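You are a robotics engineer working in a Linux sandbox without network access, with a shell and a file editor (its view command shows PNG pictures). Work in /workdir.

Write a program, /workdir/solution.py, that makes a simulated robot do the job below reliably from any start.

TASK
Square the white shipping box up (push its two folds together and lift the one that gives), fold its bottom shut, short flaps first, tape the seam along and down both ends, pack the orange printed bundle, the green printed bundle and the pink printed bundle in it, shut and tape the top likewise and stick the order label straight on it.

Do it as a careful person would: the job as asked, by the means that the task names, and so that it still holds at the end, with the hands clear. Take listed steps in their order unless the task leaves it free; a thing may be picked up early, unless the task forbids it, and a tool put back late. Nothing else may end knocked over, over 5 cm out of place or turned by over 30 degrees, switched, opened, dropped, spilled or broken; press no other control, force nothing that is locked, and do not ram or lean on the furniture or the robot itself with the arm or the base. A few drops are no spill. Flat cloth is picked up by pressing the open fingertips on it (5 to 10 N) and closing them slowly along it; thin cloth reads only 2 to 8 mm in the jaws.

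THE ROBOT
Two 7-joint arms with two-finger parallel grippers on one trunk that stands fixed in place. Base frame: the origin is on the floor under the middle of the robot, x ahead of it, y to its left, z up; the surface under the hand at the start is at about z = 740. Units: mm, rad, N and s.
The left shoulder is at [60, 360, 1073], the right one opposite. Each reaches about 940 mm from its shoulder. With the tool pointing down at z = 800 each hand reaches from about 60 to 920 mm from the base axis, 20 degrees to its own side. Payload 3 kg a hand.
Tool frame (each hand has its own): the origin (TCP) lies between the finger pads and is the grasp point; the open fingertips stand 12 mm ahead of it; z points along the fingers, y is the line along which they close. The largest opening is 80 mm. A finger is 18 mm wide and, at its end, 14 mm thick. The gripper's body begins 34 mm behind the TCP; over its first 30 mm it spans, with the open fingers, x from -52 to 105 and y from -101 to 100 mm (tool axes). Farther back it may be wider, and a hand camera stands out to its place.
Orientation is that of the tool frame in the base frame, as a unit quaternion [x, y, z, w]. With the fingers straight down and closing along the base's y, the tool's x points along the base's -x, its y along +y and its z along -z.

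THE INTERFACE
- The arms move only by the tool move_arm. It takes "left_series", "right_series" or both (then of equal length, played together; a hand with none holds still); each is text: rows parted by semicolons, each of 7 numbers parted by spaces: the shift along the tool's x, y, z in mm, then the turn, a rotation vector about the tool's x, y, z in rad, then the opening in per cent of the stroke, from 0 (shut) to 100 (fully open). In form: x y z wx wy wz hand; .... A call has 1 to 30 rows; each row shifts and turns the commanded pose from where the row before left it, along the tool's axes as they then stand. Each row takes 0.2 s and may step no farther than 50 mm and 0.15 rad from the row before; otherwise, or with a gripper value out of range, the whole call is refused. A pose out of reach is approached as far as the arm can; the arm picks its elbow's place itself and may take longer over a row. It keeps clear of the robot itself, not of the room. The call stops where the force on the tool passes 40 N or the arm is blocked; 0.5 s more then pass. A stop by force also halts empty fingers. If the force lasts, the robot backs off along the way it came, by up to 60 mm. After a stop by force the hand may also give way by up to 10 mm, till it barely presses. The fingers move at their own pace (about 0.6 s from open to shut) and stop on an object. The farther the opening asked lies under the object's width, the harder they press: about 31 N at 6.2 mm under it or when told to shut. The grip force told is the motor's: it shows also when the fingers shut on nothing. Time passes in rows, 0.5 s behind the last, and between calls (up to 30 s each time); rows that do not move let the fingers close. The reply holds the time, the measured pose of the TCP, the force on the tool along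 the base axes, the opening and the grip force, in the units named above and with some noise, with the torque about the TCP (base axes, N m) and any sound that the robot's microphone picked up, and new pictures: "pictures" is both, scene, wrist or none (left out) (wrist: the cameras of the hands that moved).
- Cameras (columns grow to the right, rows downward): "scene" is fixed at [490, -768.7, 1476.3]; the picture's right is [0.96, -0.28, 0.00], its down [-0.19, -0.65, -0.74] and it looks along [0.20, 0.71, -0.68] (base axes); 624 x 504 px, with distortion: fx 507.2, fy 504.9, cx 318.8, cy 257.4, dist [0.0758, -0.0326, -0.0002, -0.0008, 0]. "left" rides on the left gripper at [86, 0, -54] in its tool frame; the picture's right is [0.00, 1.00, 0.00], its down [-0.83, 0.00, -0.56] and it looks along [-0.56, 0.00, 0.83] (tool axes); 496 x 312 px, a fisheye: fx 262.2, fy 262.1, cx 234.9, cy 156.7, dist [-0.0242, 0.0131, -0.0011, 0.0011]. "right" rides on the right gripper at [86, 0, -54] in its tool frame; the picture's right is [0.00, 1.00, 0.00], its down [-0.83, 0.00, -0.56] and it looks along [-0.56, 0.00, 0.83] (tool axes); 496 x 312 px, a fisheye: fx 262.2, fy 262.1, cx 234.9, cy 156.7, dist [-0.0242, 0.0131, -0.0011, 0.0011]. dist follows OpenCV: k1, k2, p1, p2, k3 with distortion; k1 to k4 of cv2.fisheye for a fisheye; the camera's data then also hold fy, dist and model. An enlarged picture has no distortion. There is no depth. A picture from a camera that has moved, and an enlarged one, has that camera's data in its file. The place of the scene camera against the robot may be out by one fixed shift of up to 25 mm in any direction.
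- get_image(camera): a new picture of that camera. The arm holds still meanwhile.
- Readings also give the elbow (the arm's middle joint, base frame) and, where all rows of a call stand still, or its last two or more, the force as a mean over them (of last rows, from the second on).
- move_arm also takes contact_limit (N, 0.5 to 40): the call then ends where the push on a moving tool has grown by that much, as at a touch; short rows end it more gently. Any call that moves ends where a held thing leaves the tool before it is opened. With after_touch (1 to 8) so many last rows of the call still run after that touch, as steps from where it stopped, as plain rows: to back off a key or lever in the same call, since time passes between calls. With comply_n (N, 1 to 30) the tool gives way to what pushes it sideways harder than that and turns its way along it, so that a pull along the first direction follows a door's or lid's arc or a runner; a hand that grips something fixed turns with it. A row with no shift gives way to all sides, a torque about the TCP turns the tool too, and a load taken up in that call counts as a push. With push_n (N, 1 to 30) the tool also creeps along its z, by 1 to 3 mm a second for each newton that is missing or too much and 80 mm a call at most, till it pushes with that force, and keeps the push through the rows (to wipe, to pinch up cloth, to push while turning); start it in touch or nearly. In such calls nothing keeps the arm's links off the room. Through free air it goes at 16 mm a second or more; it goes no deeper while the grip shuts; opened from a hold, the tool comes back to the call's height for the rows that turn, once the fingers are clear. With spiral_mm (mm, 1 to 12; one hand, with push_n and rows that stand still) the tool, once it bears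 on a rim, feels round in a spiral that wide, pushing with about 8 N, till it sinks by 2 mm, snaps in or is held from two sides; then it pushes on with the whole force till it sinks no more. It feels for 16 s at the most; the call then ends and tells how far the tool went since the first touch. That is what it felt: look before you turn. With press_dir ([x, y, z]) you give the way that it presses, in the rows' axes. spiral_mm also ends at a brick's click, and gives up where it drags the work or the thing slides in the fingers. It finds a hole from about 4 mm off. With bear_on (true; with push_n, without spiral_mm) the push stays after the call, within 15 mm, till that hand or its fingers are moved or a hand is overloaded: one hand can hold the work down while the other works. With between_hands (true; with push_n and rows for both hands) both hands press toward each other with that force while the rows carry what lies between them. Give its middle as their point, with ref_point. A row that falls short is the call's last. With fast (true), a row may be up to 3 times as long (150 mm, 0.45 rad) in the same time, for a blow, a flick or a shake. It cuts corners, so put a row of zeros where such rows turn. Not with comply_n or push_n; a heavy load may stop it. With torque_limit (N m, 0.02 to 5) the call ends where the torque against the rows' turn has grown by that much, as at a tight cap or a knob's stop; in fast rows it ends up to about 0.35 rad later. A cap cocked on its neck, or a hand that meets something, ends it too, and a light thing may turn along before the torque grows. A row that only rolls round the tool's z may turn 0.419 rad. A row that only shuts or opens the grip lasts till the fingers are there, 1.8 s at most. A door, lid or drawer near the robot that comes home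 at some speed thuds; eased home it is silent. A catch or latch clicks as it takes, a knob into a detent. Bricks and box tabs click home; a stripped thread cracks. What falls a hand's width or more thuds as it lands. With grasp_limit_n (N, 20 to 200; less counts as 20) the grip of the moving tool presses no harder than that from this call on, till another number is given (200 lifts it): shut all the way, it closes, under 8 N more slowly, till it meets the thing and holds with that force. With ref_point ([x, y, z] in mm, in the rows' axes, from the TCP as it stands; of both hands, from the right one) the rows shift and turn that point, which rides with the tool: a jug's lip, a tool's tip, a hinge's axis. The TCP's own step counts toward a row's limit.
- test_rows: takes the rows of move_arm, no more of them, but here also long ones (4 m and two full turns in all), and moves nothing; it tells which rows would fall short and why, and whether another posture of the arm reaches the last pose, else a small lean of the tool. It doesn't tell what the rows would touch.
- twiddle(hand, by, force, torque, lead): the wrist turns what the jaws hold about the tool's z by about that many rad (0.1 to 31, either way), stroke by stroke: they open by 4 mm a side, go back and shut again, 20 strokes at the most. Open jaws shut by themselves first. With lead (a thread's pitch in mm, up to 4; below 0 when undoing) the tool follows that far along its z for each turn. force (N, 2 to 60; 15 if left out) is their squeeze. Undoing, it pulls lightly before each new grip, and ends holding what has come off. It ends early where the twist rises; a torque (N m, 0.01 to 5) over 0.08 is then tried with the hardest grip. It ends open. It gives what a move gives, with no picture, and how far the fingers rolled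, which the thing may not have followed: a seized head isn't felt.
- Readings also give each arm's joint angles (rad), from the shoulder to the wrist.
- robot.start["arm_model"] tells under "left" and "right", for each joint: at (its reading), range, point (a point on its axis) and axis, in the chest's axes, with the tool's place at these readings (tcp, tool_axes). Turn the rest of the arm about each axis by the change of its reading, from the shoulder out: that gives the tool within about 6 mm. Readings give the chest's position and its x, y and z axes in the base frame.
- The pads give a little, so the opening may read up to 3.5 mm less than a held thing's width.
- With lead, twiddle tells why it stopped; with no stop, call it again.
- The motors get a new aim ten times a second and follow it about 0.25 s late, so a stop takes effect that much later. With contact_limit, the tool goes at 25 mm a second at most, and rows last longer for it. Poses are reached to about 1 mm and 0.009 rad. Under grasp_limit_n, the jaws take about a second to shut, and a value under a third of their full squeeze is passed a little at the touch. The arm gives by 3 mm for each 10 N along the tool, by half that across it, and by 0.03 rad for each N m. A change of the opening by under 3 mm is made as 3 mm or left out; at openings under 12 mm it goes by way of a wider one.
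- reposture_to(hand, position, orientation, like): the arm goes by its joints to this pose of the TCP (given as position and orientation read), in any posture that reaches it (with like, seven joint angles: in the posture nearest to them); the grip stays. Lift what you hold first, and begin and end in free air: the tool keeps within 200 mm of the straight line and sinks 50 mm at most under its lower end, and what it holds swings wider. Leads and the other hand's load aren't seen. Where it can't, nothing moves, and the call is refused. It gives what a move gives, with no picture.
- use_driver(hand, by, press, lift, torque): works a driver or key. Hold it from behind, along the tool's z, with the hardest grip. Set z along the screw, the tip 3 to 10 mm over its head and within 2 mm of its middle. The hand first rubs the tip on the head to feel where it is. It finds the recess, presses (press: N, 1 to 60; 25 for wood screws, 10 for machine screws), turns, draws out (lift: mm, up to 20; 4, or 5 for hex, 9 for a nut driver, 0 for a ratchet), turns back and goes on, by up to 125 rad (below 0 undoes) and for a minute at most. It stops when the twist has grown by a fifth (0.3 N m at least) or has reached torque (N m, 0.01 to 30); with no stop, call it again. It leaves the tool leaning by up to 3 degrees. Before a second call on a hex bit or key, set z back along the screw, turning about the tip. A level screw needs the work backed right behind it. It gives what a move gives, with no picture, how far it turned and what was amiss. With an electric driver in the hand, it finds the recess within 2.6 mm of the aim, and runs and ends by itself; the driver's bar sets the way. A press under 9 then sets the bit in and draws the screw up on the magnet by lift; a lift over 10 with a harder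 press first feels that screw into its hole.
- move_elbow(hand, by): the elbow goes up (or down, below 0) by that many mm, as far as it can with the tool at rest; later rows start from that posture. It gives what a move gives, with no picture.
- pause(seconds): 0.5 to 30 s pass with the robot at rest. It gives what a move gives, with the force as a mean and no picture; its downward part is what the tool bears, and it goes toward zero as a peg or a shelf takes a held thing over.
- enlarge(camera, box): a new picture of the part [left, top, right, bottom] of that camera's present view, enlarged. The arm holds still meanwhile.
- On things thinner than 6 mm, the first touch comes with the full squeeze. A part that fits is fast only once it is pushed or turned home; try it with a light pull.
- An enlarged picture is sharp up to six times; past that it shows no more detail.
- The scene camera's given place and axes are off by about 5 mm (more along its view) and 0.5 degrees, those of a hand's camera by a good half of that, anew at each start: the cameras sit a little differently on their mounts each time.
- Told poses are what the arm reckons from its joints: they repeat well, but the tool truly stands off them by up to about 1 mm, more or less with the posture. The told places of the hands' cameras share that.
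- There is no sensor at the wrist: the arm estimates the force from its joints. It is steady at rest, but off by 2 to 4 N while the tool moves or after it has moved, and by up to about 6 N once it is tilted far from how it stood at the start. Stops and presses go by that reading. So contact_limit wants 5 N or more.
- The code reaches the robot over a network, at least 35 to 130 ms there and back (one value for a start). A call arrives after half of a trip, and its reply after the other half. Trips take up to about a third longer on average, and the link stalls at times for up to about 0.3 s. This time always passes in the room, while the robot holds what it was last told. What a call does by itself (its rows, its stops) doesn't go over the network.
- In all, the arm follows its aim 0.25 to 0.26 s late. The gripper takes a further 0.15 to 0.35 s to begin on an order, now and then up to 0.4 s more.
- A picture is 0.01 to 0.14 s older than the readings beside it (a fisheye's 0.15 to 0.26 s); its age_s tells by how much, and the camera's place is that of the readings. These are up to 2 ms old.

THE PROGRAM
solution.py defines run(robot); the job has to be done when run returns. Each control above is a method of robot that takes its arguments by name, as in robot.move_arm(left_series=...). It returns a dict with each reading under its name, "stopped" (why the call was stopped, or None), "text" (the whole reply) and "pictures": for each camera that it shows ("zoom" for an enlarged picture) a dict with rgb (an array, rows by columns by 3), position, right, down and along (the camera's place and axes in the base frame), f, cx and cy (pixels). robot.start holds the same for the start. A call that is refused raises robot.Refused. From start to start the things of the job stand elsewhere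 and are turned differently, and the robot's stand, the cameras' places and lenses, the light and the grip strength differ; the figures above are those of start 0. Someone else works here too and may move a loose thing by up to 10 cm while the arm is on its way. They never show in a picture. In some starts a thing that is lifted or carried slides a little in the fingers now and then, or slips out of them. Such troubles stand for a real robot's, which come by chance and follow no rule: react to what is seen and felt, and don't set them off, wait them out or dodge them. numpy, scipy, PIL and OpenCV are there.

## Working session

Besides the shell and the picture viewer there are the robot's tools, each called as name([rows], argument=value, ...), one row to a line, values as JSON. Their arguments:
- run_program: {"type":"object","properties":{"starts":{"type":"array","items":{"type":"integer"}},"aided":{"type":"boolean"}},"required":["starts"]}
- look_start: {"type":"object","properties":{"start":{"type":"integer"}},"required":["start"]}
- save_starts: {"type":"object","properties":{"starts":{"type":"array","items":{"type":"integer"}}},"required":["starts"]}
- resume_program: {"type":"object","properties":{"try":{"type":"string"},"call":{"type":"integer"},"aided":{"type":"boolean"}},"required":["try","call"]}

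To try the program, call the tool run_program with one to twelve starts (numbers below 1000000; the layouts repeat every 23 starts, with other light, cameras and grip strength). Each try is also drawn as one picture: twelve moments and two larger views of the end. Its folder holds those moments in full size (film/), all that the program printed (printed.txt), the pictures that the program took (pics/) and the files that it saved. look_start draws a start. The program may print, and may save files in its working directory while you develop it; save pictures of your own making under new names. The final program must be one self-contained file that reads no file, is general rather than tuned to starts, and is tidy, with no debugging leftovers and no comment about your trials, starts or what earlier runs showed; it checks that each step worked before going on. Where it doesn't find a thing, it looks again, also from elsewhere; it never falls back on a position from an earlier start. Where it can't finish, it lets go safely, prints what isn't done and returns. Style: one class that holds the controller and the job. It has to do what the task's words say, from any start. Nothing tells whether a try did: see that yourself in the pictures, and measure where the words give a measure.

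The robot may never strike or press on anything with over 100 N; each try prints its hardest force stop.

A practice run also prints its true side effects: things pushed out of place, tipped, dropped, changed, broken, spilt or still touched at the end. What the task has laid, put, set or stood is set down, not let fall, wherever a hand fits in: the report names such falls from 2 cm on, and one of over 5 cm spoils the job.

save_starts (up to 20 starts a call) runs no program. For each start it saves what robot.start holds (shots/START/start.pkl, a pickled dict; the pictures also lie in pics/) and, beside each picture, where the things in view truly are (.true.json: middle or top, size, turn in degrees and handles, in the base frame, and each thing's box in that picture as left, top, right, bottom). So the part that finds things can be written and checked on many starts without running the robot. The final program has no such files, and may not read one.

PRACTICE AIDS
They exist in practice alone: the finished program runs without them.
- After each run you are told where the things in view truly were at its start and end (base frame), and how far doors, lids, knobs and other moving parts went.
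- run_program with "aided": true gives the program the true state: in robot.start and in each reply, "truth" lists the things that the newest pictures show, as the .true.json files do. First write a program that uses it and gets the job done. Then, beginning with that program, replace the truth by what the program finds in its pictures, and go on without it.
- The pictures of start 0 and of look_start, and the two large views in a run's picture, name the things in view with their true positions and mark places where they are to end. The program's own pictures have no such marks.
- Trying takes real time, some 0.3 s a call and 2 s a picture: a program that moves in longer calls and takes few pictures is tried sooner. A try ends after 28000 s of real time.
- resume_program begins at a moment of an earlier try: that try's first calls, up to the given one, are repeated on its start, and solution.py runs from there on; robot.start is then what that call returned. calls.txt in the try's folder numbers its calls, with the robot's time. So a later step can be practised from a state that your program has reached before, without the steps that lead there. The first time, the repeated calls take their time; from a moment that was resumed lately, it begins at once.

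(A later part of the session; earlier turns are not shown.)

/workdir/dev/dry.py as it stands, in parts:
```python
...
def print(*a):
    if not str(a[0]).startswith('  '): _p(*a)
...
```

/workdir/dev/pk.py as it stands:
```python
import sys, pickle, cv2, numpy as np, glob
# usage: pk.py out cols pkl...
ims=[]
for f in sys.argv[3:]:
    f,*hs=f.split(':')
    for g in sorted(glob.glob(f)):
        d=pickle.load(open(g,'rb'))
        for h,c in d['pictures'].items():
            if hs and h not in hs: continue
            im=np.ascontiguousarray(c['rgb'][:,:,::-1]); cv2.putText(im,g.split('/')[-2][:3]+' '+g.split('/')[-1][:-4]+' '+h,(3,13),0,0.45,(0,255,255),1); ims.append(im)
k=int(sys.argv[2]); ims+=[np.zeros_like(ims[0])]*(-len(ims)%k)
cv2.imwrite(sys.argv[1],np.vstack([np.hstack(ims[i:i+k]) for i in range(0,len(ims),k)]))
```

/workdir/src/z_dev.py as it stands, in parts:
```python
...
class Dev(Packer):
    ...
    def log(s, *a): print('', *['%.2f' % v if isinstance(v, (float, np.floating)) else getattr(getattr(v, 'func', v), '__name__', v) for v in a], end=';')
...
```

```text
truly, at the start (base frame, mm): white shipping box middle [673.0, 49.0, 742.0], turned -89.0 degrees; orange printed bundle middle [853.0, -87.0, 754.0], turned -90.0 degrees; white shipping box inside top [633.0, 48.0, 823.0], turned -89.0 degrees; green printed bundle middle [749.0, 271.0, 754.0], turned -165.0 degrees; pink printed bundle middle [842.0, 438.0, 754.0], turned -11.0 degrees; order label middle [691.0, -555.0, 815.0], turned -67.0 degrees; white shipping box back bottom flap middle [589.0, -112.0, 751.0], turned to 0.0 degrees (shut 90.0, open 0.0); white shipping box back wall middle [675.0, -111.0, 751.0], turned to 178.0 degrees (shut 90.0, open 0.0); red tape gun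 middle [742.0, -357.0, 769.0], turned -1.0 degrees; white shipping box back top flap middle [762.0, -110.0, 751.0], turned to 0.0 degrees (shut 90.0, open 0.0); white shipping box front bottom flap middle [586.0, 48.0, 742.0], turned to 0.0 degrees (shut 90.0, open 0.0); label feeder middle [715.0, -545.0, 777.0], turned -67.0 degrees; white shipping box front top flap middle [759.0, 50.0, 742.0], turned to 0.0 degrees (shut 90.0, open 0.0); white shipping box left bottom flap middle [589.0, 103.0, 748.0], turned to 0.0 degrees (shut 90.0, open 0.0); white shipping box left wall middle [672.0, 104.0, 748.0], turned to 2.0 degrees (shut 90.0, open 0.0); white shipping box left top flap middle [754.0, 105.0, 748.0], turned to 0.0 degrees (shut 90.0, open 0.0)
truly, at the end (base frame, mm): white shipping box middle [645.0, -49.0, 787.0], turned 174.0 degrees; orange printed bundle middle [660.0, 79.0, 761.0], turned 174.0 degrees; white shipping box inside top [654.0, 32.0, 748.0], turned 174.0 degrees; green printed bundle middle [645.0, 38.0, 761.0], turned -6.0 degrees; pink printed bundle middle [647.0, -7.0, 761.0], turned -6.0 degrees; order label middle [691.0, -555.0, 815.0], turned -67.0 degrees; white shipping box right top flap middle [556.0, 43.0, 844.0], turned to 68.8 degrees (shut 90.0, open 0.0); white shipping box left top flap middle [753.0, 21.0, 846.0], turned to 65.8 degrees (shut 90.0, open 0.0); white shipping box right wall middle [518.0, 47.0, 787.0], turned to 89.6 degrees (shut 90.0, open 0.0); white shipping box left wall middle [790.0, 17.0, 787.0], turned to 89.6 degrees (shut 90.0, open 0.0); white shipping box right bottom flap middle [558.0, 43.0, 746.0], turned to 90.0 degrees (shut 90.0, open 0.0); white shipping box left bottom flap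 middle [750.0, 21.0, 746.0], turned to 90.0 degrees (shut 90.0, open 0.0); white shipping box back wall middle [663.0, 113.0, 787.0], turned to 90.4 degrees (shut 90.0, open 0.0); white shipping box back top flap middle [667.0, 153.0, 841.0], turned to -78.1 degrees (shut 90.0, open 0.0); white shipping box front top flap middle [641.0, -89.0, 841.0], turned to -78.8 degrees (shut 90.0, open 0.0); white shipping box front bottom flap middle [650.0, -9.0, 742.0], turned to 90.3 degrees (shut 90.0, open 0.0)
truly, parts that move: white shipping box back bottom flap turns from 90 (shut) to 0 (open) degrees: 0 at the start, 0 to 90.5 on the way, 90.2 at the end; white shipping box back wall turns from 90 (shut) to 0 (open) degrees: 178 at the start, 45 to 178 on the way, 90.4 at the end; white shipping box back top flap turns from 90 (shut) to 0 (open) degrees: 0 at the start, -147.6 to 1 on the way, -78.1 at the end; white shipping box front bottom flap turns from 90 (shut) to 0 (open) degrees: 0 at the start, -0.1 to 90.5 on the way, 90.3 at the end; white shipping box front top flap turns from 90 (shut) to 0 (open) degrees: 0 at the start, -148.3 to 2.6 on the way, -78.8 at the end; white shipping box left bottom flap turns from 90 (shut) to 0 (open) degrees: 0 at the start, 0 to 154.5 on the way, 90 at the end; white shipping box left wall turns from 90 (shut) to 0 (open) degrees: 2 at the start, 2 to 135 on the way, 89.6 at the end; white shipping box left top flap turns from 90 (shut) to 0 (open) degrees: 0 at the start, 0 to 66 on the way, 65.8 at the end
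0  2 -1] c0  
== open 11
   flat v5 0.80 [606.4 -49.2 -90. ] d[2 1 0] c0  
   sleeve v6 0.67 0.37 [608.1 -45.  -90.2] d[  2 -11   0] c77 77.7 
== tip 33
 squeezed 129.00 [ 0.8 18.3  0.6];   upturned v7 0.72 0.35 [624.6 -10.8 -90.4] d[ 0 -1  0] c90 90.0 
== short 52
   half shut v8 0.95 0.54 [625.1 -12.  -90.6] d[ 0 -1  0] c0 89.8 
== carry 60
   half shut v9 0.83 [652.   39.5  -7.3] d[-3  0  0] c0 89.8 
== long 73
 held flaps 0.51 [ 2.5 -4.2  0. ];== tape1 84
   gun v11 1.00 [ 645. -372.   -1.] 
   gun v12 1.00 [ 645. -367.   -1.] 
 below 0.65 [-0.3  0.  -0.3]; far wall 0.69 0; top 10.50; near wall -0.53; ; cut at 40;   gun in hand #132 t374 [ 2  0  1  2 -1 -3] g33 [0.29, -0.05, -0.02] [ 2.6 -0.4 -8.5] [ 541   53 1163]
   gun v14 1.00 e[-4  0  1] 
 back [0.  1.6 0.2];   bottom shut v15 0.85 [657.   36.5  -7. ] d[2 1 0] c914  
 tape 0.96;== flip 155
   upright v18 0.91 0.40 [657.7  35.7  -7. ] d[ 1 -1  0] c0  
== splay 174
   spread v19 0.94 0.39 [656.5  35.   -6.8] d[-1 -1  0] c76  
== orange 181
   orange v20 0.76 e[ 0 -2  0] 
 box 0.72 [-1.8  1.2  0.2]; held 0.30 -3.00 11.28; true slip [ -3.8  -0.3 -13.9] 22
   spread v22 0.94 [655.2  35.   -6.8] d[-1  0  0] c76  
 packed 0.93;     [('o', 2, 41, 761.0, 182, 0)]
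== green 204
   green v24 0.97 e[ 0 -1 -1] MOVED [-91.6  -1.4   0. ]
 box 0.70 [ 0.8 -0.5  0.3]; held 0.22 9.30 4.68; true slip [-0.1 -1.  -2.6] 13
   spread v26 0.94 [655.2  35.   -6.6] d[0 0 0] c77  
 packed 0.66;     [('o', 1, 48, 761.0, 181, 0), ('g', -9, 2, 761.0, 0, 0)]
== pink 230
   pink v27 1.00 e[ 1 -2  0] 
 box 0.71 [ 0.8 -0.8  0. ]; held 0.70 -0.45 0.47; true slip [-1.2  0.5 -0.1] 12
   spread v29 0.94 [652.7  31.7  -6. ] d[-2 -3  1] c77  
 packed 0.91;     [('o', 3, 48, 761.0, 180, 0), ('g', -8, 5, 761.0, 0, 0), ('p', -1, -39, 761.0, 0, 0)]
== top 252
  !! call 256 stopped in row 18 (left hand): the arm was blocked (hand on something outside); the commanded pose is now the measured one []
FAILED stopped in row 18 (left hand): the arm was blocked (hand on something outside); the commanded pose is now the measured one [('<lambda>', 1425), ('fold_top', 958), ('both', 476), ('move', 1460), ('move', 463)]
failed #256 t=658 L[550 42 860] f[-2.6 -0.6 3. ] w0 j-0.3,0.6,0.7 R[756 21 862] f[1.1 0.6 2.3] w0 j-1.3,1.5,0.9 , rip, riprip, riprip, ripsnap
      BOX[645, -49, 787] y174 t90 Bw=90 btf=-78 ftf=-79 lbf=90 ltf=66 lw=90 rbf=90 rtf=69 rw=90
[[0.115, 0.464, 0.461, 2.091, -0.339, 0.649, 0.7], [0.049, 1.456, 1.3, 0.789, -1.297, 1.463, 0.913]]

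start 4: the program ran to its end; ended at 662 s after 255 calls; force stops 0; side effects: order box left top is still touched; order box right top is still touched; picture: runs/072_start4/film.png
truly, at the start (base frame, mm): white shipping box middle [670.0, 129.0, 742.0], turned -94.0 degrees; orange printed bundle middle [731.0, 357.0, 754.0], turned -2.0 degrees; white shipping box inside top [631.0, 132.0, 823.0], turned -94.0 degrees; green printed bundle middle [729.0, 480.0, 754.0], turned 0.0 degrees; pink printed bundle middle [709.0, 568.0, 754.0], turned -179.0 degrees; order label middle [833.0, -398.0, 815.0], turned -78.0 degrees; white shipping box back bottom flap middle [572.0, -23.0, 751.0], turned to 0.0 degrees (shut 90.0, open 0.0); white shipping box right bottom flap middle [572.0, -79.0, 745.0], turned to -0.0 degrees (shut 90.0, open 0.0); white shipping box back wall middle [658.0, -30.0, 751.0], turned to 178.0 degrees (shut 90.0, open 0.0); white shipping box right wall middle [654.0, -85.0, 745.0], turned to 2.0 degrees (shut 90.0, open 0.0); white shipping box front bottom flap middle [584.0, 136.0, 742.0], turned to 0.0 degrees (shut 90.0, open 0.0); white shipping box back top flap middle [744.0, -37.0, 751.0], turned to 0.0 degrees (shut 90.0, open 0.0); white shipping box right top flap middle [736.0, -91.0, 745.0], turned to -0.0 degrees (shut 90.0, open 0.0); white shipping box left bottom flap middle [592.0, 191.0, 748.0], turned to 0.0 degrees (shut 90.0, open 0.0); white shipping box left wall middle [674.0, 184.0, 748.0], turned to 2.0 degrees (shut 90.0, open 0.0); white shipping box front top flap middle [756.0, 123.0, 742.0], turned to 0.0 degrees (shut 90.0, open 0.0)
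truly, at the end (base frame, mm): white shipping box middle [641.0, -75.0, 787.0], turned 168.0 degrees; orange printed bundle middle [667.0, 56.0, 761.0], turned -12.0 degrees; white shipping box inside top [658.0, 5.0, 748.0], turned 168.0 degrees; green printed bundle middle [656.0, 15.0, 761.0], turned -12.0 degrees; pink printed bundle middle [648.0, -30.0, 761.0], turned 166.0 degrees; order label middle [833.0, -398.0, 815.0], turned -78.0 degrees; white shipping box right top flap middle [532.0, 32.0, 869.0], turned to 13.4 degrees (shut 90.0, open 0.0); white shipping box left top flap middle [778.0, -20.0, 868.0], turned to 19.0 degrees (shut 90.0, open 0.0); white shipping box right wall middle [523.0, 34.0, 787.0], turned to 89.5 degrees (shut 90.0, open 0.0); white shipping box left wall middle [791.0, -22.0, 787.0], turned to 89.5 degrees (shut 90.0, open 0.0); white shipping box left bottom flap middle [751.0, -14.0, 746.0], turned to 90.0 degrees (shut 90.0, open 0.0); white shipping box right bottom flap middle [563.0, 26.0, 746.0], turned to 90.0 degrees (shut 90.0, open 0.0); white shipping box front top flap middle [633.0, -114.0, 841.0], turned to -78.1 degrees (shut 90.0, open 0.0); white shipping box back top flap middle [682.0, 125.0, 841.0], turned to -79.2 degrees (shut 90.0, open 0.0); white shipping box back wall middle [673.0, 86.0, 787.0], turned to 90.5 degrees (shut 90.0, open 0.0); white shipping box front bottom flap middle [649.0, -35.0, 742.0], turned to 90.3 degrees (shut 90.0, open 0.0)
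truly, parts that move: white shipping box back bottom flap turns from 90 (shut) to 0 (open) degrees: 0 at the start, -0.2 to 90.5 on the way, 90.2 at the end; white shipping box right bottom flap turns from 90 (shut) to 0 (open) degrees: -0 at the start, -0 to 154 on the way, 90 at the end; white shipping box back wall turns from 90 (shut) to 0 (open) degrees: 178 at the start, 45 to 178 on the way, 90.5 at the end; white shipping box right wall turns from 90 (shut) to 0 (open) degrees: 2 at the start, 2 to 135 on the way, 89.5 at the end; white shipping box front bottom flap turns from 90 (shut) to 0 (open) degrees: 0 at the start, 0 to 90.5 on the way, 90.3 at the end; white shipping box back top flap turns from 90 (shut) to 0 (open) degrees: 0 at the start, -149.2 to 0.8 on the way, -79.2 at the end; white shipping box right top flap turns from 90 (shut) to 0 (open) degrees: -0 at the start, -0 to 13.4 on the way, 13.4 at the end; white shipping box left bottom flap turns from 90 (shut) to 0 (open) degrees: 0 at the start, 0 to 154.7 on the way, 90 at the end
ch v3 0.80 0.97 0.83 0.78 0.93 [ 709. -247.   -3.] e[ 2 -1  1] e[ 2 -2  0] e[ 2 -2 -1] e[ 2 -1  0]
   flat v4 0.87 [664.1  48.6 -94.5] d[-1  0  0] c0  
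== open 11
   flat v5 0.82 [607.9  42.  -90. ] d[1 2 0] c0  
   sleeve v6 0.72 0.31 [607.1  50.2 -90.2] d[-1 -7  0] c65 64.0 
== tip 33
 squeezed 129.00 [-1.7 16.2  3.1];   upturned v7 0.74 0.34 [627.1 -10.2 -90.2] d[0 0 0] c90 89.7 
== short 52
   half shut v8 0.95 0.48 [626.6  -9.5 -90.5] d[0 1 0] c0 89.7 
== carry 60
   half shut v9 0.90 [655.8   0.8 -10.2] d[1 1 0] c0 89.5 
== long 73
 held flaps 0.71 [0.8 0.  0.7];== tape1 84
   gun v11 1.00 [ 709. -244.   -3.] 
   gun v12 1.00 [ 709. -240.   -3.] 
 below 0.68 [ 1.6  1.  -0.3]; far wall 0.81 -4; top 9.00; near wall -0.86; ; cut at 40;   gun in hand #133 t383 [2 1 0 3 0 0] g24 [0.21, -0.09, -0.43] [-1.  -3.4 -3.7] [ 545   22 1164]
   gun v14 1.00 e[-1  1  0] 
 back [1.4 0.6 0. ];   bottom shut v15 0.82 [658.    2.6 -10.6] d[ 1  2 -1] c914  
 tape 0.96;== flip 156
   upright v18 0.86 0.38 [659.3   2.6 -10.6] d[1 0 0] c0  
== splay 175
   spread v19 0.91 0.41 [658.    4.4 -10.6] d[-1  2  0] c76  
== orange 182
   orange v20 0.99 e[2 0 0] 
 box 0.95 [0.8 0.  0. ]; held 0.70 -0.75 0.25; true slip [-2.1 -0.2  1.1] 12
   spread v22 0.94 [657.5   8.9 -12.2] d[ 0  4 -2] c76  
 packed 0.90;     [('o', 0, 35, 761.0, 4, 0)]
== green 204
   green v23 0.98 e[ 2 -1 -1] 
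 box 0.78 [1.5 0.5 0.1]; held 0.63 -0.30 0.10; true slip [-0.6  0.   0. ] 9
   spread v25 0.88 [658.    9.6 -12.2] d[0 1 0] c76  
 packed 0.77;     [('o', 0, 49, 761.0, 0, 0), ('g', -3, 7, 761.0, 0, 0)]
== pink 227
   pink v26 1.00 e[1 1 0] 
 box 0.71 [ 2.  -0.8  0. ]; held 0.81 0.00 -0.28; true slip [-0.6  0.3  0.6] 12
   spread v28 0.90 [657.3   7.1 -11.8] d[-1 -2  0] c76  
 packed 0.97;     [('o', 0, 50, 761.0, 0, 0), ('g', -3, 7, 761.0, 0, 0), ('p', -1, -38, 761.0, 178, 0)]
== top 250
  !! call 254 None ['left hand out of reach, approached as far as the arm can: row 7 (row 7: the arm would meet the other arm; short by 5.0 mm and 0.0 rad)']
FAILED a pose is out of reach [('<lambda>', 1425), ('fold_top', 958), ('both', 476), ('move', 1460), ('move', 463)]
failed #254 t=662 L[527 35 900] f[-5.1 -1.4 1.1] w0 j-0.2,0.7,0.5 R[781 -20 900] f[7.5 0. 0.5] w0 j-0.5,1.3,0.8 rip, rip, rip, riprip, ripsnap
      BOX[641, -75, 787] y168 t90 Bw=90 btf=-79 fbf=90 ftf=-78 lbf=90 ltf=19 lw=90 rbf=90 rtf=13 rw=90
[[0.253, 0.325, 0.36, 2.142, -0.173, 0.707, 0.525], [0.182, 1.131, 0.567, 0.834, -0.539, 1.267, 0.817]]

start 7: the program ran to its end; ended at 1098 s after 395 calls; force stops 0; side effects: none; picture: runs/072_start7/film.png
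truly, at the start (base frame, mm): orange printed bundle middle [733.0, 300.0, 754.0], turned -4.0 degrees; white shipping box inside top [627.0, 111.0, 823.0], turned -86.0 degrees; green printed bundle middle [843.0, 400.0, 754.0], turned 2.0 degrees; pink printed bundle middle [779.0, 493.0, 754.0], turned -15.0 degrees; order label middle [897.0, -426.0, 815.0], turned -92.0 degrees; white shipping box back bottom flap middle [590.0, -52.0, 751.0], turned to 0.0 degrees (shut 90.0, open 0.0); white shipping box right bottom flap middle [597.0, -107.0, 745.0], turned to -0.0 degrees (shut 90.0, open 0.0); white shipping box back wall middle [676.0, -47.0, 751.0], turned to 178.0 degrees (shut 90.0, open 0.0); white shipping box front bottom flap middle [580.0, 108.0, 742.0], turned to 0.0 degrees (shut 90.0, open 0.0); white shipping box right wall middle [680.0, -102.0, 745.0], turned to 2.0 degrees (shut 90.0, open 0.0); white shipping box left bottom flap middle [581.0, 163.0, 748.0], turned to 0.0 degrees (shut 90.0, open 0.0); white shipping box back top flap middle [762.0, -41.0, 751.0], turned to 0.0 degrees (shut 90.0, open 0.0); white shipping box left wall middle [663.0, 168.0, 748.0], turned to 2.0 degrees (shut 90.0, open 0.0); white shipping box right top flap middle [762.0, -97.0, 745.0], turned to -0.0 degrees (shut 90.0, open 0.0); white shipping box front top flap middle [752.0, 118.0, 742.0], turned to 0.0 degrees (shut 90.0, open 0.0); white shipping box left top flap middle [745.0, 173.0, 748.0], turned to 0.0 degrees (shut 90.0, open 0.0)
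truly, at the end (base frame, mm): white shipping box middle [658.0, -118.0, 787.0], turned 166.0 degrees; order label middle [672.0, -74.0, 835.0], turned -104.0 degrees; white shipping box front top flap middle [668.0, -78.0, 833.0], turned to 90.2 degrees (shut 90.0, open 0.0); white shipping box right top flap middle [585.0, -15.0, 829.0], turned to 89.9 degrees (shut 90.0, open 0.0)
truly, parts that move: white shipping box back bottom flap turns from 90 (shut) to 0 (open) degrees: 0 at the start, -0.1 to 90.4 on the way, 90 at the end; white shipping box right bottom flap turns from 90 (shut) to 0 (open) degrees: -0 at the start, -0 to 152.1 on the way, 89.7 at the end; white shipping box back wall turns from 90 (shut) to 0 (open) degrees: 178 at the start, 45 to 178 on the way, 89.9 at the end; white shipping box front bottom flap turns from 90 (shut) to 0 (open) degrees: 0 at the start, 0 to 90.4 on the way, 90 at the end; white shipping box right wall turns from 90 (shut) to 0 (open) degrees: 2 at the start, 2 to 135 on the way, 90.1 at the end; white shipping box left bottom flap turns from 90 (shut) to 0 (open) degrees: 0 at the start, 0 to 150.8 on the way, 89.7 at the end; white shipping box back top flap turns from 90 (shut) to 0 (open) degrees: 0 at the start, -146.5 to 90.3 on the way, 90.2 at the end; white shipping box left wall turns from 90 (shut) to 0 (open) degrees: 2 at the start, 2 to 135 on the way, 90.1 at the end
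c64 64.8 
== tip 33
 squeezed 129.00 [-1.4 18.4  8. ];   upturned v7 0.67 0.30 [674.9 -10.8 -89.3] d[ 1 -1  1] c89 88.8 
== short 52
   half shut v8 0.91 0.43 [674.4 -11.2 -89.3] d[0 0 0] c0 89.7 
== carry 60
   half shut v9 0.82 [685.4 -40.8 -13.8] d[-1 -1  0] c0 89.8 
== long 73
 held flaps 0.75 [-1.  -0.8 -0.2];== tape1 84
   gun v11 1.00 [ 710. -282.   11.] 
 below 0.72 [ 0.7  1.  -0.3]; far wall 1.11 -4; top 10.50; near wall -0.25; ; cut at 40;   gun in hand #125 t376 [3 2 1 4 0 0] g23 [0.05, 0.18, 0.01] [-0.1  0.2 -2.6] [ 574  -11 1165]
   gun v13 1.00 e[-2 -1  0] 
 back [1.6 1.4 0.2];   bottom shut v14 0.87 [686.6 -41.3 -13.8] d[1 0 0] c914  
 tape 0.93;== flip 148
   upright v17 0.74 0.30 [686.1 -42.  -14. ] d[ 0 -1  0] c0  
== splay 167
   spread v18 0.87 0.27 [683.1 -42.  -14.2] d[-3  0  0] c77  
== orange 174
   orange v19 0.98 e[1 2 0] 
 box 0.94 [ 0.8 -0.8  0. ]; held 0.64 -0.75 1.38; true slip [-2.4 -1.7  0. ] 12
   spread v21 0.92 [683.6 -38.3 -15.2] d[ 0  4 -1] c77  
 packed 0.93;     [('o', -2, 35, 761.0, 2, 0)]
== green 196
   green v22 0.97 e[ 0  4 -1] 
 box 0.74 [ 0.5 -0.5  0. ]; held 0.20 -19.05 5.88; true slip [66.5 -1.3 -8.8] 13
 
  RETRY lay_in the green bundle is not seen in the hand;   spread v24 0.92 [683.6 -38.3 -15.2] d[0 0 0] c76  
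 packed 0.00;     [('o', -2, 35, 761.0, 2, 0)]
   green v26 0.84 e[0 4 0] MOVED [67.  3.  0.]
 box 0.71 [ 0.  -0.8  0. ]; held 0.47 4.20 1.23; true slip [-0.2 -1.9  0.3] 9
   spread v28 0.84 [684.1 -37.8 -15.2] d[0 0 0] c77  
 packed 0.81;     [('o', -2, 47, 761.0, -1, 0), ('g', -7, 5, 761.0, -1, 0)]
== pink 245
   pink v29 1.00 e[0 3 0] 
 box 0.66 [-1.  -0.5  0.1]; held 0.64 2.40 1.60; true slip [ 0.5 -1.6 -1.7] 14
   spread v31 0.86 [682.4 -41.5 -14.6] d[-2 -4  1] c76  
 packed 0.99;     [('o', -2, 49, 761.0, 0, 0), ('g', -6, 6, 761.0, -1, 0), ('p', -1, -41, 761.0, 180, 0)]
== top 268
   spread v32 0.82 [682.4 -42.  -14.5] d[0 0 0] c76  
 held flaps 0.79 [1.  1.5 0.9];== tape2 296
   gun v34 1.00 [ 712. -281.   11.] 
 below 0.69 [-0.   1.5 -0.5]; far wall 0.53 -2; top 10.50; near wall 0.84; EARLY SNAP; cut at 25;   gun v36 1.00 e[-2 -1  1] 
 back [ 4.  -1.   0.4];   top shut v37 0.96 [685.7 -39.9 -13.4] d[2 1 0] c834  
 tape 0.93;== label 364
   label v40 1.00 e[ 0 -1  0] 
 feeder 0.31;   top shut v42 0.97 [678.2 -37.4 -14.1] d[-8  2 -1] c834  
 label 0.77 [ -4.5 -34.8   0.5];   label at 3 -37 835.0 0.14612621953810567 0
== home 392
== end 395 {'left': (0.8, 'j4', 395), 'right': (0.8, 'j4', 395)}

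start 8: the program ran to its end; ended at 368 s after 127 calls; force stops 0; side effects: order box back bottom is still touched; tape gun is still touched; picture: runs/072_start8/film.png
truly, at the start (base frame, mm): white shipping box middle [703.0, 70.0, 742.0], turned -90.0 degrees; orange printed bundle middle [714.0, 252.0, 754.0], turned -3.0 degrees; white shipping box inside top [663.0, 70.0, 823.0], turned -90.0 degrees; green printed bundle middle [603.0, 434.0, 754.0], turned 99.0 degrees; pink printed bundle middle [801.0, 433.0, 754.0], turned -82.0 degrees; order label middle [695.0, -482.0, 815.0], turned -95.0 degrees; white shipping box back bottom flap middle [617.0, -90.0, 751.0], turned to 0.0 degrees (shut 90.0, open 0.0); white shipping box right bottom flap middle [621.0, -145.0, 745.0], turned to -0.0 degrees (shut 90.0, open 0.0); white shipping box front bottom flap middle [617.0, 70.0, 742.0], turned to 0.0 degrees (shut 90.0, open 0.0); white shipping box back wall middle [703.0, -90.0, 751.0], turned to 178.0 degrees (shut 90.0, open 0.0); white shipping box left bottom flap middle [621.0, 125.0, 748.0], turned to 0.0 degrees (shut 90.0, open 0.0); white shipping box right wall middle [703.0, -145.0, 745.0], turned to 2.0 degrees (shut 90.0, open 0.0); white shipping box left wall middle [703.0, 125.0, 748.0], turned to 2.0 degrees (shut 90.0, open 0.0); white shipping box back top flap middle [789.0, -90.0, 751.0], turned to 0.0 degrees (shut 90.0, open 0.0); red tape gun middle [732.0, -285.0, 769.0], turned 0.0 degrees; white shipping box front top flap middle [789.0, 70.0, 742.0], turned to 0.0 degrees (shut 90.0, open 0.0)
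truly, at the end (base frame, mm): white shipping box middle [541.0, -15.0, 866.0], turned -50.0 degrees; orange printed bundle middle [714.0, 252.0, 754.0], turned -3.0 degrees; white shipping box inside top [604.0, 38.0, 906.0], turned -50.0 degrees; green printed bundle middle [603.0, 434.0, 754.0], turned 99.0 degrees; pink printed bundle middle [801.0, 433.0, 754.0], turned -82.0 degrees; order label middle [695.0, -482.0, 815.0], turned -95.0 degrees; white shipping box right bottom flap middle [669.0, -37.0, 905.0], turned to 94.2 degrees (shut 90.0, open 0.0); white shipping box back bottom flap middle [640.0, 60.0, 912.0], turned to 90.4 degrees (shut 90.0, open 0.0); white shipping box right wall middle [694.0, -69.0, 866.0], turned to 87.6 degrees (shut 90.0, open 0.0); red tape gun middle [452.0, -23.0, 999.0], turned -26.0 degrees; white shipping box back wall middle [671.0, 86.0, 866.0], turned to 92.4 degrees (shut 90.0, open 0.0); white shipping box front bottom flap middle [562.0, 3.0, 943.0], turned to 41.5 degrees (shut 90.0, open 0.0); white shipping box right top flap middle [694.0, -69.0, 784.0], turned to -0.0 degrees (shut 90.0, open 0.0); white shipping box back top flap middle [668.0, 84.0, 780.0], turned to 4.0 degrees (shut 90.0, open 0.0); white shipping box left bottom flap middle [543.0, 108.0, 906.0], turned to 92.8 degrees (shut 90.0, open 0.0); white shipping box front top flap middle [542.0, -15.0, 780.0], turned to 0.3 degrees (shut 90.0, open 0.0)
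truly, parts that move: white shipping box back bottom flap turns from 90 (shut) to 0 (open) degrees: 0 at the start, -0.5 to 90.5 on the way, 90.4 at the end; white shipping box right bottom flap turns from 90 (shut) to 0 (open) degrees: -0 at the start, -0 to 155.3 on the way, 94.2 at the end; white shipping box front bottom flap turns from 90 (shut) to 0 (open) degrees: 0 at the start, 0 to 90.4 on the way, 41.5 at the end; white shipping box back wall turns from 90 (shut) to 0 (open) degrees: 178 at the start, 45 to 178 on the way, 92.4 at the end; white shipping box left bottom flap turns from 90 (shut) to 0 (open) degrees: 0 at the start, 0 to 152.7 on the way, 92.8 at the end; white shipping box right wall turns from 90 (shut) to 0 (open) degrees: 2 at the start, 2 to 135 on the way, 87.6 at the end; white shipping box left wall turns from 90 (shut) to 0 (open) degrees: 2 at the start, 2 to 135 on the way, 88.4 at the end; white shipping box back top flap turns from 90 (shut) to 0 (open) degrees: 0 at the start, -0.4 to 4.1 on the way, 4 at the end
== survey 0
   search v3 0.88 1.00 0.81 0.82 0.78 e[-4 -1  0] e[-3 -2  0] e[ 0 -2 -1] e[ 1 -2  0] e[ 0 -4  0]
   flat v4 0.86 [703.1 -12.9 -90.2] d[ 2  0 -1] c0  
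== open 11
   flat v5 0.79 [606.4 -14.2 -90.4] d[2 1 0] c0  
   sleeve v6 0.69 0.37 [605.9  -7.5 -90.6] d[ 0 -8  0] c63 64.1 
== tip 33
 squeezed 129.00 [-1.7 22.2  8.6];   upturned v7 0.66 0.34 [624.6  -9.5 -90.8] d[0 0 0] c92 90.0 
== short 52
   half shut v8 0.82 0.39 [625.4 -13.2 -90.8] d[ 1 -4  0] c0 89.6 
== carry 60
   half shut v9 0.90 [650.8 -61.2 -14.6] d[-4 -1  0] c0 89.0 
== long 73
 held flaps 0.71 [ 0.  -4.5  0.5];== tape1 84
   gun v11 1.00 [ 636. -303.    0.] 
 below 0.73 [ 1.5  0.8 -0.3];   gun in hand #97 t302 [ 3  0  2  3  0 -1] g21 [0.07, -0.13, -0.31] [-2.6  0.2 -5. ] [ 770 -194 1148]
 far wall 1.00 -14; top 4.50;FAILED the tape gun does not meet the box [('<lambda>', 1425), ('tape', 1532), ('tape', 1145), ('finish_tape', 1156), ('feel_wall', 1096)]
failed #126 t=368 L[678 -6 928] f[-3.4 1.1 12.7] w16 j0.5,0.9,-1.7 R[ 393 4 1024] f[-4. 0.7 -5.7] w23 j2.7,0.9,-0.6 ripriprip
      BOX[541, -15, 866] y-50 t90 Bw=92 bbf=90 btf=4 fbf=42 ftf=0 lbf=93 rbf=94 rtf=-0 rw=88
[[0.115, 0.679, 0.382, 1.588, 0.496, 0.866, -1.726], [0.065, -0.298, 0.698, 2.758, 2.663, 0.934, -0.56]]

start 10: the program ran to its end; ended at 1031 s after 379 calls; force stops 1, the hardest at 40 N; side effects: none; picture: runs/072_start10/film.png
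truly, at the start (base frame, mm): orange printed bundle middle [744.0, 346.0, 754.0], turned -174.0 degrees; white shipping box inside top [689.0, 150.0, 823.0], turned -99.0 degrees; green printed bundle middle [785.0, 444.0, 754.0], turned -1.0 degrees; pink printed bundle middle [719.0, 562.0, 754.0], turned 160.0 degrees; order label middle [756.0, -412.0, 815.0], turned -81.0 degrees; white shipping box back bottom flap middle [617.0, -1.0, 751.0], turned to 0.0 degrees (shut 90.0, open 0.0); white shipping box back wall middle [702.0, -15.0, 751.0], turned to 178.0 degrees (shut 90.0, open 0.0); white shipping box back top flap middle [787.0, -28.0, 751.0], turned to 0.0 degrees (shut 90.0, open 0.0); red tape gun middle [779.0, -245.0, 769.0], turned 5.0 degrees; white shipping box front bottom flap middle [642.0, 157.0, 742.0], turned to 0.0 degrees (shut 90.0, open 0.0); white shipping box left bottom flap middle [655.0, 211.0, 748.0], turned to 0.0 degrees (shut 90.0, open 0.0)
truly, at the end (base frame, mm): white shipping box middle [636.0, -99.0, 787.0], turned 168.0 degrees; order label middle [644.0, -57.0, 835.0], turned -102.0 degrees; white shipping box front top flap middle [644.0, -59.0, 833.0], turned to 90.2 degrees (shut 90.0, open 0.0); white shipping box right top flap middle [557.0, 2.0, 829.0], turned to 89.9 degrees (shut 90.0, open 0.0); white shipping box back top flap middle [659.0, 22.0, 833.0], turned to 90.2 degrees (shut 90.0, open 0.0); white shipping box back wall middle [667.0, 62.0, 787.0], turned to 91.0 degrees (shut 90.0, open 0.0); white shipping box right wall middle [518.0, 9.0, 787.0], turned to 89.0 degrees (shut 90.0, open 0.0)
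truly, parts that move: white shipping box back bottom flap turns from 90 (shut) to 0 (open) degrees: 0 at the start, -0.1 to 90.4 on the way, 90 at the end; white shipping box back wall turns from 90 (shut) to 0 (open) degrees: 178 at the start, 45 to 178 on the way, 91 at the end; white shipping box back top flap turns from 90 (shut) to 0 (open) degrees: 0 at the start, -146.4 to 90.3 on the way, 90.2 at the end; white shipping box front bottom flap turns from 90 (shut) to 0 (open) degrees: 0 at the start, -0.2 to 90.5 on the way, 90 at the end; white shipping box left bottom flap turns from 90 (shut) to 0 (open) degrees: 0 at the start, 0 to 153.5 on the way, 89.8 at the end; white shipping box left wall turns from 90 (shut) to 0 (open) degrees: 2 at the start, 2 to 135 on the way, 89 at the end; white shipping box left top flap turns from 90 (shut) to 0 (open) degrees: 0 at the start, 0 to 124.7 on the way, 89.9 at the end; white shipping box front top flap turns from 90 (shut) to 0 (open) degrees: 0 at the start, -148.7 to 90.3 on the way, 90.2 at the end
ry 68
   half shut v10 0.86 [655.5 -20.8 -11.5] d[ 0 -1  0] c0 89.1 
== long 81
 held flaps 0.72 [ 0.  -2.6  0.9];== tape1 92
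   gun v12 1.00 e[-2  1  0] 
   gun v13 1.00 e[0 1 0] 
 below 0.73 [-2.5 -1.3 -0.3]; far wall 0.78 -6; top 10.50; near wall -0.51; ; cut at 40;   gun v15 1.00 e[-3  0  1] 
 back [-2.4  1.4  0.2];   bottom shut v16 0.87 [657.5 -20.4 -12. ] d[ 1  3 -1] c914  
 tape 0.93;== flip 163
  !! call 173 stopped in row 14 (right hand): the force on the tool passed its limit at 40 N (the readings are from after the stop); the commanded pose is now the measured one []
 
  RETRY turn_over stopped in row 14 (right hand): the force on the tool passed its limit at 40 N (the readings are from after the stop); the commanded pose is now the measured one;   upright v19 0.80 0.34 [658.3 -22.2 -11.8] d[ 1 -2  0] c0  
== splay 182
   spread v20 0.85 0.33 [657.  -21.7 -11.5] d[-1  0  0] c78  
== orange 189
   orange v21 0.98 e[1 0 0] 
 box 0.96 [-0.5 -0.8  0. ]; held 0.49 -0.30 0.62; true slip [-1.4  0.4  0.6] 12
   spread v23 0.90 [658.  -18.4 -12.2] d[ 1  3 -1] c78  
 packed 0.89;     [('o', -2, 36, 761.0, 183, 0)]
== green 211
   green v24 0.98 e[3 1 0] 
 box 0.77 [-2.  -1.2  0. ]; held 0.64 1.50 1.15; true slip [0.4 0.4 1.2] 9
   spread v26 0.85 [657.5 -18.4 -12.4] d[0 0 0] c78  
 packed 0.83;     [('o', -2, 54, 761.0, 182, 0), ('g', -1, 1, 761.0, 182, 0)]
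== pink 235
   pink v27 1.00 e[1 0 0] 
 box 0.70 [-0.8 -1.2  0. ]; held 0.62 3.30 1.60; true slip [ 1.2 -0.2 -0.4] 12
   spread v29 0.87 [656.3 -21.7 -11.5] d[-1 -3  1] c79  
 packed 0.93;     [('o', -1, 56, 761.0, 182, 0), ('g', -1, 8, 761.0, 180, 0), ('p', -4, -39, 761.0, 0, 0)]
== top 258
   spread v30 0.82 [656.3 -22.2 -11.7] d[0 0 0] c79  
 held flaps 0.79 [ 1.2 -0.4  0.8];== tape2 286
   gun v32 1.00 e[-2  1  1] 
 below 0.74 [-1.7 -1.5  0. ];   gun in hand #299 t832 [ 2  0  3  3  0 -1] g38 [0.0, 0.26, -0.1] [ 1.8 -0.5 -5.8] [ 783 -144 1148]
 far wall -0.92 -6; top 10.50; near wall -3.55; EARLY SNAP; cut at 40;   gun in hand #325 t904 [ 4  0  2  6 -1  1] g38 [-0.22, 0.46, 0.07] [ 3.9 -0.1 -3.6] [ 544    5 1085]
   gun v34 1.00 e[-4  1  0] 
 back [0.4 3.  0.8];   top shut v35 0.95 [657.8 -20.7 -11.5] d[ 1  2 -1] c834  
 tape 0.93;== label 348
   label v38 1.00 e[-1  1  0] 
 feeder 0.36;   top shut v40 0.95 [652.3 -19.5 -12. ] d[-6  1 -1] c834  
 label 0.73 [ -7.4 -37.    0. ];   label at 0 -38 835.0 0.01571178488089764 0
== home 376
== end 379 {'left': (0.8, 'j4', 378), 'right': (0.8, 'j4', 379)}

start 11: the program ran to its end; ended at 369 s after 131 calls; force stops 0; side effects: order box back bottom is still touched; tape gun is still touched; picture: runs/072_start11/film.png
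truly, at the start (base frame, mm): white shipping box middle [736.0, 90.0, 742.0], turned -87.0 degrees; orange printed bundle middle [777.0, 271.0, 754.0], turned 3.0 degrees; white shipping box inside top [696.0, 88.0, 823.0], turned -87.0 degrees; green printed bundle middle [734.0, 340.0, 754.0], turned -1.0 degrees; pink printed bundle middle [707.0, 462.0, 754.0], turned 148.0 degrees; order label middle [731.0, -485.0, 815.0], turned -102.0 degrees; white shipping box back bottom flap middle [657.0, -73.0, 751.0], turned to 0.0 degrees (shut 90.0, open 0.0); white shipping box back wall middle [743.0, -69.0, 751.0], turned to 178.0 degrees (shut 90.0, open 0.0); red tape gun middle [741.0, -297.0, 769.0], turned -6.0 degrees; white shipping box left bottom flap middle [651.0, 142.0, 748.0], turned to 0.0 degrees (shut 90.0, open 0.0); white shipping box back top flap middle [829.0, -66.0, 751.0], turned to 0.0 degrees (shut 90.0, open 0.0); white shipping box front bottom flap middle [649.0, 86.0, 742.0], turned to 0.0 degrees (shut 90.0, open 0.0); white shipping box left wall middle [733.0, 145.0, 748.0], turned to 2.0 degrees (shut 90.0, open 0.0); label feeder middle [756.0, -491.0, 777.0], turned -102.0 degrees; white shipping box front top flap middle [822.0, 94.0, 742.0], turned to 0.0 degrees (shut 90.0, open 0.0); white shipping box left top flap middle [816.0, 149.0, 748.0], turned to 0.0 degrees (shut 90.0, open 0.0)
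truly, at the end (base frame, mm): white shipping box middle [641.0, -139.0, 866.0], turned -14.0 degrees; orange printed bundle middle [777.0, 271.0, 754.0], turned 3.0 degrees; white shipping box inside top [660.0, -59.0, 906.0], turned -14.0 degrees; green printed bundle middle [734.0, 340.0, 754.0], turned -1.0 degrees; pink printed bundle middle [707.0, 462.0, 754.0], turned 148.0 degrees; order label middle [731.0, -485.0, 815.0], turned -102.0 degrees; white shipping box back bottom flap middle [671.0, -19.0, 912.0], turned to 90.4 degrees (shut 90.0, open 0.0); red tape gun middle [497.0, -14.0, 1004.0], turned -13.0 degrees; white shipping box back wall middle [680.0, 20.0, 866.0], turned to 90.2 degrees (shut 90.0, open 0.0); white shipping box front bottom flap middle [651.0, -99.0, 912.0], turned to 90.4 degrees (shut 90.0, open 0.0); white shipping box right bottom flap middle [754.0, -82.0, 906.0], turned to 92.6 degrees (shut 90.0, open 0.0); white shipping box left bottom flap middle [567.0, -36.0, 906.0], turned to 93.3 degrees (shut 90.0, open 0.0); white shipping box back top flap middle [680.0, 20.0, 780.0], turned to 0.3 degrees (shut 90.0, open 0.0); white shipping box right wall middle [794.0, -92.0, 866.0], turned to 89.8 degrees (shut 90.0, open 0.0); white shipping box front top flap middle [641.0, -138.0, 780.0], turned to 0.8 degrees (shut 90.0, open 0.0); box leaflet middle [1016.0, -38.0, 873.0], turned -89.0 degrees
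truly, parts that move: white shipping box back bottom flap turns from 90 (shut) to 0 (open) degrees: 0 at the start, -0.1 to 90.5 on the way, 90.4 at the end; white shipping box back wall turns from 90 (shut) to 0 (open) degrees: 178 at the start, 45 to 178 on the way, 90.2 at the end; white shipping box left bottom flap turns from 90 (shut) to 0 (open) degrees: 0 at the start, 0 to 153.5 on the way, 93.3 at the end; white shipping box back top flap turns from 90 (shut) to 0 (open) degrees: 0 at the start, -0.4 to 0.4 on the way, 0.3 at the end; white shipping box front bottom flap turns from 90 (shut) to 0 (open) degrees: 0 at the start, 0 to 90.5 on the way, 90.4 at the end; white shipping box left wall turns from 90 (shut) to 0 (open) degrees: 2 at the start, 2 to 135 on the way, 89.8 at the end; white shipping box front top flap turns from 90 (shut) to 0 (open) degrees: 0 at the start, 0 to 2 on the way, 0.8 at the end; white shipping box left top flap turns from 90 (shut) to 0 (open) degrees: 0 at the start, 0 to 0 on the way, 0 at the end
== survey 0
   search v3 0.81 0.98 0.66 0.65 0.81 e[1 0 0] e[ 2 -2 -1] e[-2 -1 -1] e[-2 -1  0] e[-1 -2 -1]
   flat v4 0.96 [740.   10.8 -87.4] d[2 1 0] c0  
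== open 11
   flat v5 0.82 [606.5 -19.5 -90.4] d[0 0 0] c0  
   sleeve v6 0.65 0.41 [606.1 -17.  -90.4] d[  0 -12   0] c76 74.0 
== tip 33
 squeezed 129.00 [ 1.9 19.5  3.1];   upturned v7 0.55 0.35 [629.   -5.8 -90.9] d[ 3  4 -1] c92 90.3 
== short 52
   half shut v8 0.86 0.39 [628.5  -5.2 -90.6] d[0 0 0] c0 89.5 
== carry 60
   half shut v9 0.81 [657.  -59.2 -14.2] d[2 1 0] c0 89.5 
== long 73
 held flaps 0.74 [ 2.5 -0.8  0.1];== tape1 84
   gun v11 1.00 [ 647. -304.   -6.] 
 below 0.71 [-4.  -0.2 -0.5]; far wall -1.47 -10; top 9.00; near wall 8.65; ;FAILED the tape is not cut [('<lambda>', 1425), ('tape', 1532), ('tape', 1145), ('finish_tape', 1170)]
failed #130 t=369 L[686 1 929] f[ 5.3 -1.8 11.1] w16 j0.4,0.9,-1.7 R[ 472 -6 1035] f[-10.9 2.8 13.2] w25 j2.2,0.9,0.1 rip, rip, riprip, ripripriprip
      BOX[641, -139, 866] y-14 t90 Bw=90 bbf=90 btf=0 fbf=90 ftf=1 lbf=93 rbf=93 rtf=-0 rw=90
[[0.061, 0.702, 0.436, 1.574, 0.44, 0.862, -1.707], [0.005, -0.112, 0.56, 2.545, 2.231, 0.881, 0.145]]
```

```bash
cd /workdir; python3 dev/pk.py /tmp/a.png 4 'runs/072_start1/v*ends*' 'runs/072_start7/v*ends*' 'runs/072_start10/v*ends*'; python3 -c "
import cv2; im=cv2.imread('/tmp/a.png'); cv2.imwrite('/tmp/a.png',cv2.resize(im,None,fx=0.8,fy=0.8,interpolation=cv2.INTER_AREA))"
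cat > dev/lg.py <<'EOF'
import sys, re
# lg.py try first last [l|r|b] : compact log
t, a, b = sys.argv[1], int(sys.argv[2]), int(sys.argv[3]); w = sys.argv[4] if len(sys.argv) > 4 else 'r'
for line in open('/workdir/runs/%s/log.txt' % t):
    n = int(line.split()[0])
    if a <= n <= b:
        head, r, heard = line.rstrip('\n').split('|'); name = head.split()[2]; l = head[head.index('['):]
        f = lambda s: re.sub(r'\[ ', '[', s if 'j' in w else s[:s.index(' j[')]).strip()
        print(n, name[:9], *([f(l)] if w[0] in 'lb' else []), *([f(r)] if w[0] in 'rb' else []), heard.replace('rip', 'r').replace(', ', ''))
EOF
python3 dev/lg.py 072_start2 106 120; echo; python3 dev/lg.py 072_start11 115 130; echo;  python3 dev/lg.py 072_start8 103 126
```

```text
106 start_tap [793 -107 1106] f[2.7 -0.5 0.9] w22  
107 start_tap [794 -108 1105] f[2.2 -1. 4.2] w22  
108 tape [776 -103 1101] f[3.3 0.5 3.8] w22  r
109 hold_tape [775 -103 1100] f[2. 1.2 3.4] w22  
110 hold_tape [775 -103 1100] f[1.7 1. 3.4] w22  
111 tape [547 -44 1104] f[1.3 1.3 4.5] w22  rrrrr
112 tape [418 -10 1072] f[-0.7 1.2 -3.3] w22  rr
113 finish_ta [379 1 1031] f[-0.3 1.2 -6.4] w22  
114 feel_wall [380 0 1031] f[0.8 0.8 -5.6] w22  
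115 finish_ta [382 0 982] f[-1.2 2.6 -4.8] w22  
116 finish_ta [409 -7 1006] f[1.1 -1.4 -4.7] w22  
117 finish_ta [421 -10 1015] f[1.7 -0.2 -6.1] w22  
118 finish_ta [432 -13 1022] f[-0.2 -0.3 -3.7] w22  
119 finish_ta [443 -15 1029] f[-5.5 3. -2.6] w22  
120 finish_ta [455 -18 1034] f[-5.8 3.7 1.8] w22  

115 tape [554 -30 1102] f[3.6 -0.1 11.2] w22  rrrrr
116 tape [425 3 1072] f[1.9 0.5 6.3] w22  rr
117 finish_ta [385 14 1028] f[2.2 0. 0.7] w22  
118 feel_wall [388 13 1028] f[0.2 1.4 0.2] w22  
119 feel_wall [390 12 1027] f[-2.7 2.5 0.9] w22  r
120 feel_wall [391 12 1027] f[-2.6 2.7 0.2] w22  
121 feel_wall [392 12 1027] f[-3.5 2.6 0.8] w22  
122 feel_wall [394 12 1027] f[-3.2 2.2 0.5] w23  
123 feel_wall [395 11 1027] f[-3.6 2.4 0. ] w23  r
124 feel_wall [396 11 1027] f[-3.6 2.5 0.1] w23  
125 finish_ta [399 11 979] f[-1.5 1.9 0.8] w23  r
126 finish_ta [425 4 1004] f[-2.8 1.6 0.1] w24  
127 finish_ta [436 2 1013] f[-7.8 3.2 3.8] w23  
128 finish_ta [447 0 1022] f[-9.9 3.5 7.9] w24  
129 finish_ta [459 -3 1029] f[-11.4 2.8 12.3] w24  
130 finish_ta [472 -6 1035] f[-10.9 2.8 13.2] w25  

103 start_tap [865 -117 1071] f[-1.6 -1.3 -7.2] w22  
104 start_tap [800 -102 1104] f[4.3 -1. 2.6] w24  r
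105 start_tap [794 -99 1107] f[3.4 -0.8 -3. ] w25  
106 start_tap [794 -100 1106] f[3.3 -0.8 -1.9] w25  
107 start_tap [794 -99 1105] f[3.4 -0.8 -1.8] w25  
108 start_tap [794 -100 1105] f[3.5 -1. 0.1] w25  
109 start_tap [794 -100 1105] f[2.9 -1.4 3.2] w25  
110 start_tap [795 -100 1103] f[3.7 -1.5 2.8] w25  
111 start_tap [794 -100 1098] f[4. -1. -2.9] w26  r
112 start_tap [794 -100 1096] f[3.5 -1.6 -3.9] w26  
113 tape [776 -96 1092] f[5.2 -2.1 -5.4] w30  
114 hold_tape [774 -94 1092] f[-1.2 -0.4 -5.6] w22  r
115 hold_tape [774 -94 1092] f[-0.9 -0.4 -5.6] w22  
116 tape [549 -38 1098] f[7.3 -2.9 0.7] w37  
117 tape [418 -3 1067] f[-1.6 -1.1 -6.8] w23  
118 finish_ta [377 8 1024] f[-2.3 0.2 -5. ] w23  
119 feel_wall [380 7 1024] f[-2.9 0.3 -5.5] w23  
120 feel_wall [382 7 1024] f[-3.3 0.2 -5.6] w23  
121 feel_wall [384 6 1024] f[-3.2 0.6 -5.7] w23  
122 feel_wall [386 6 1024] f[-3.4 0.4 -5.5] w23  
123 feel_wall [387 5 1024] f[-4. 0.5 -5.5] w23  
124 feel_wall [389 5 1025] f[-4. 0.4 -5.7] w23  
125 feel_wall [391 4 1024] f[-4. 0.7 -5.5] w23  
126 feel_wall [393 4 1024] f[-4. 0.7 -5.7] w23  
```

View /tmp/a.png

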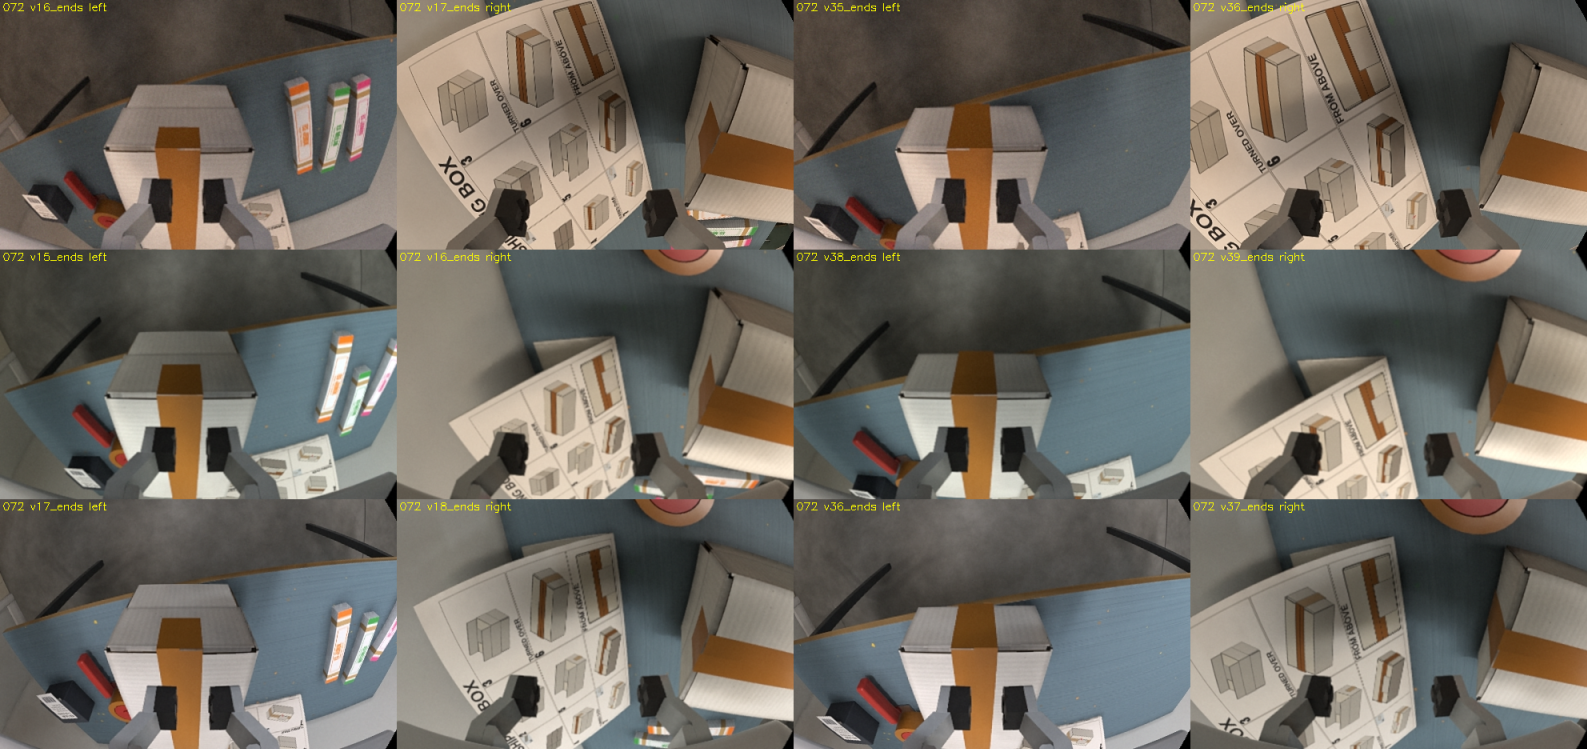

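```bash
cd /workdir; ls runs/072_start2/film runs/072_start2/pics | tail -25 | tr '\n' ' '; python3 - <<'EOF'
import cv2, glob, numpy as np
ims=[]
for s in (2,11,8):
    f=cv2.imread(f'runs/072_start{s}/film.png'); ims.append(f[600:1000])
cv2.imwrite('/tmp/a.png',np.vstack(ims))
EOF
```

```text
042_left.png 043_right.json 043_right.png 066_left.json 066_left.png 067_right.json 067_right.png 076_left.json 076_left.png 077_right.json 077_right.png 091_left.json 091_left.png 092_right.json 092_right.png 106_right.json 106_right.png 111_right.json 111_right.png 114_right.json 114_right.png 121_scene.json 121_scene.png 148_scene.json 148_scene.png 
```

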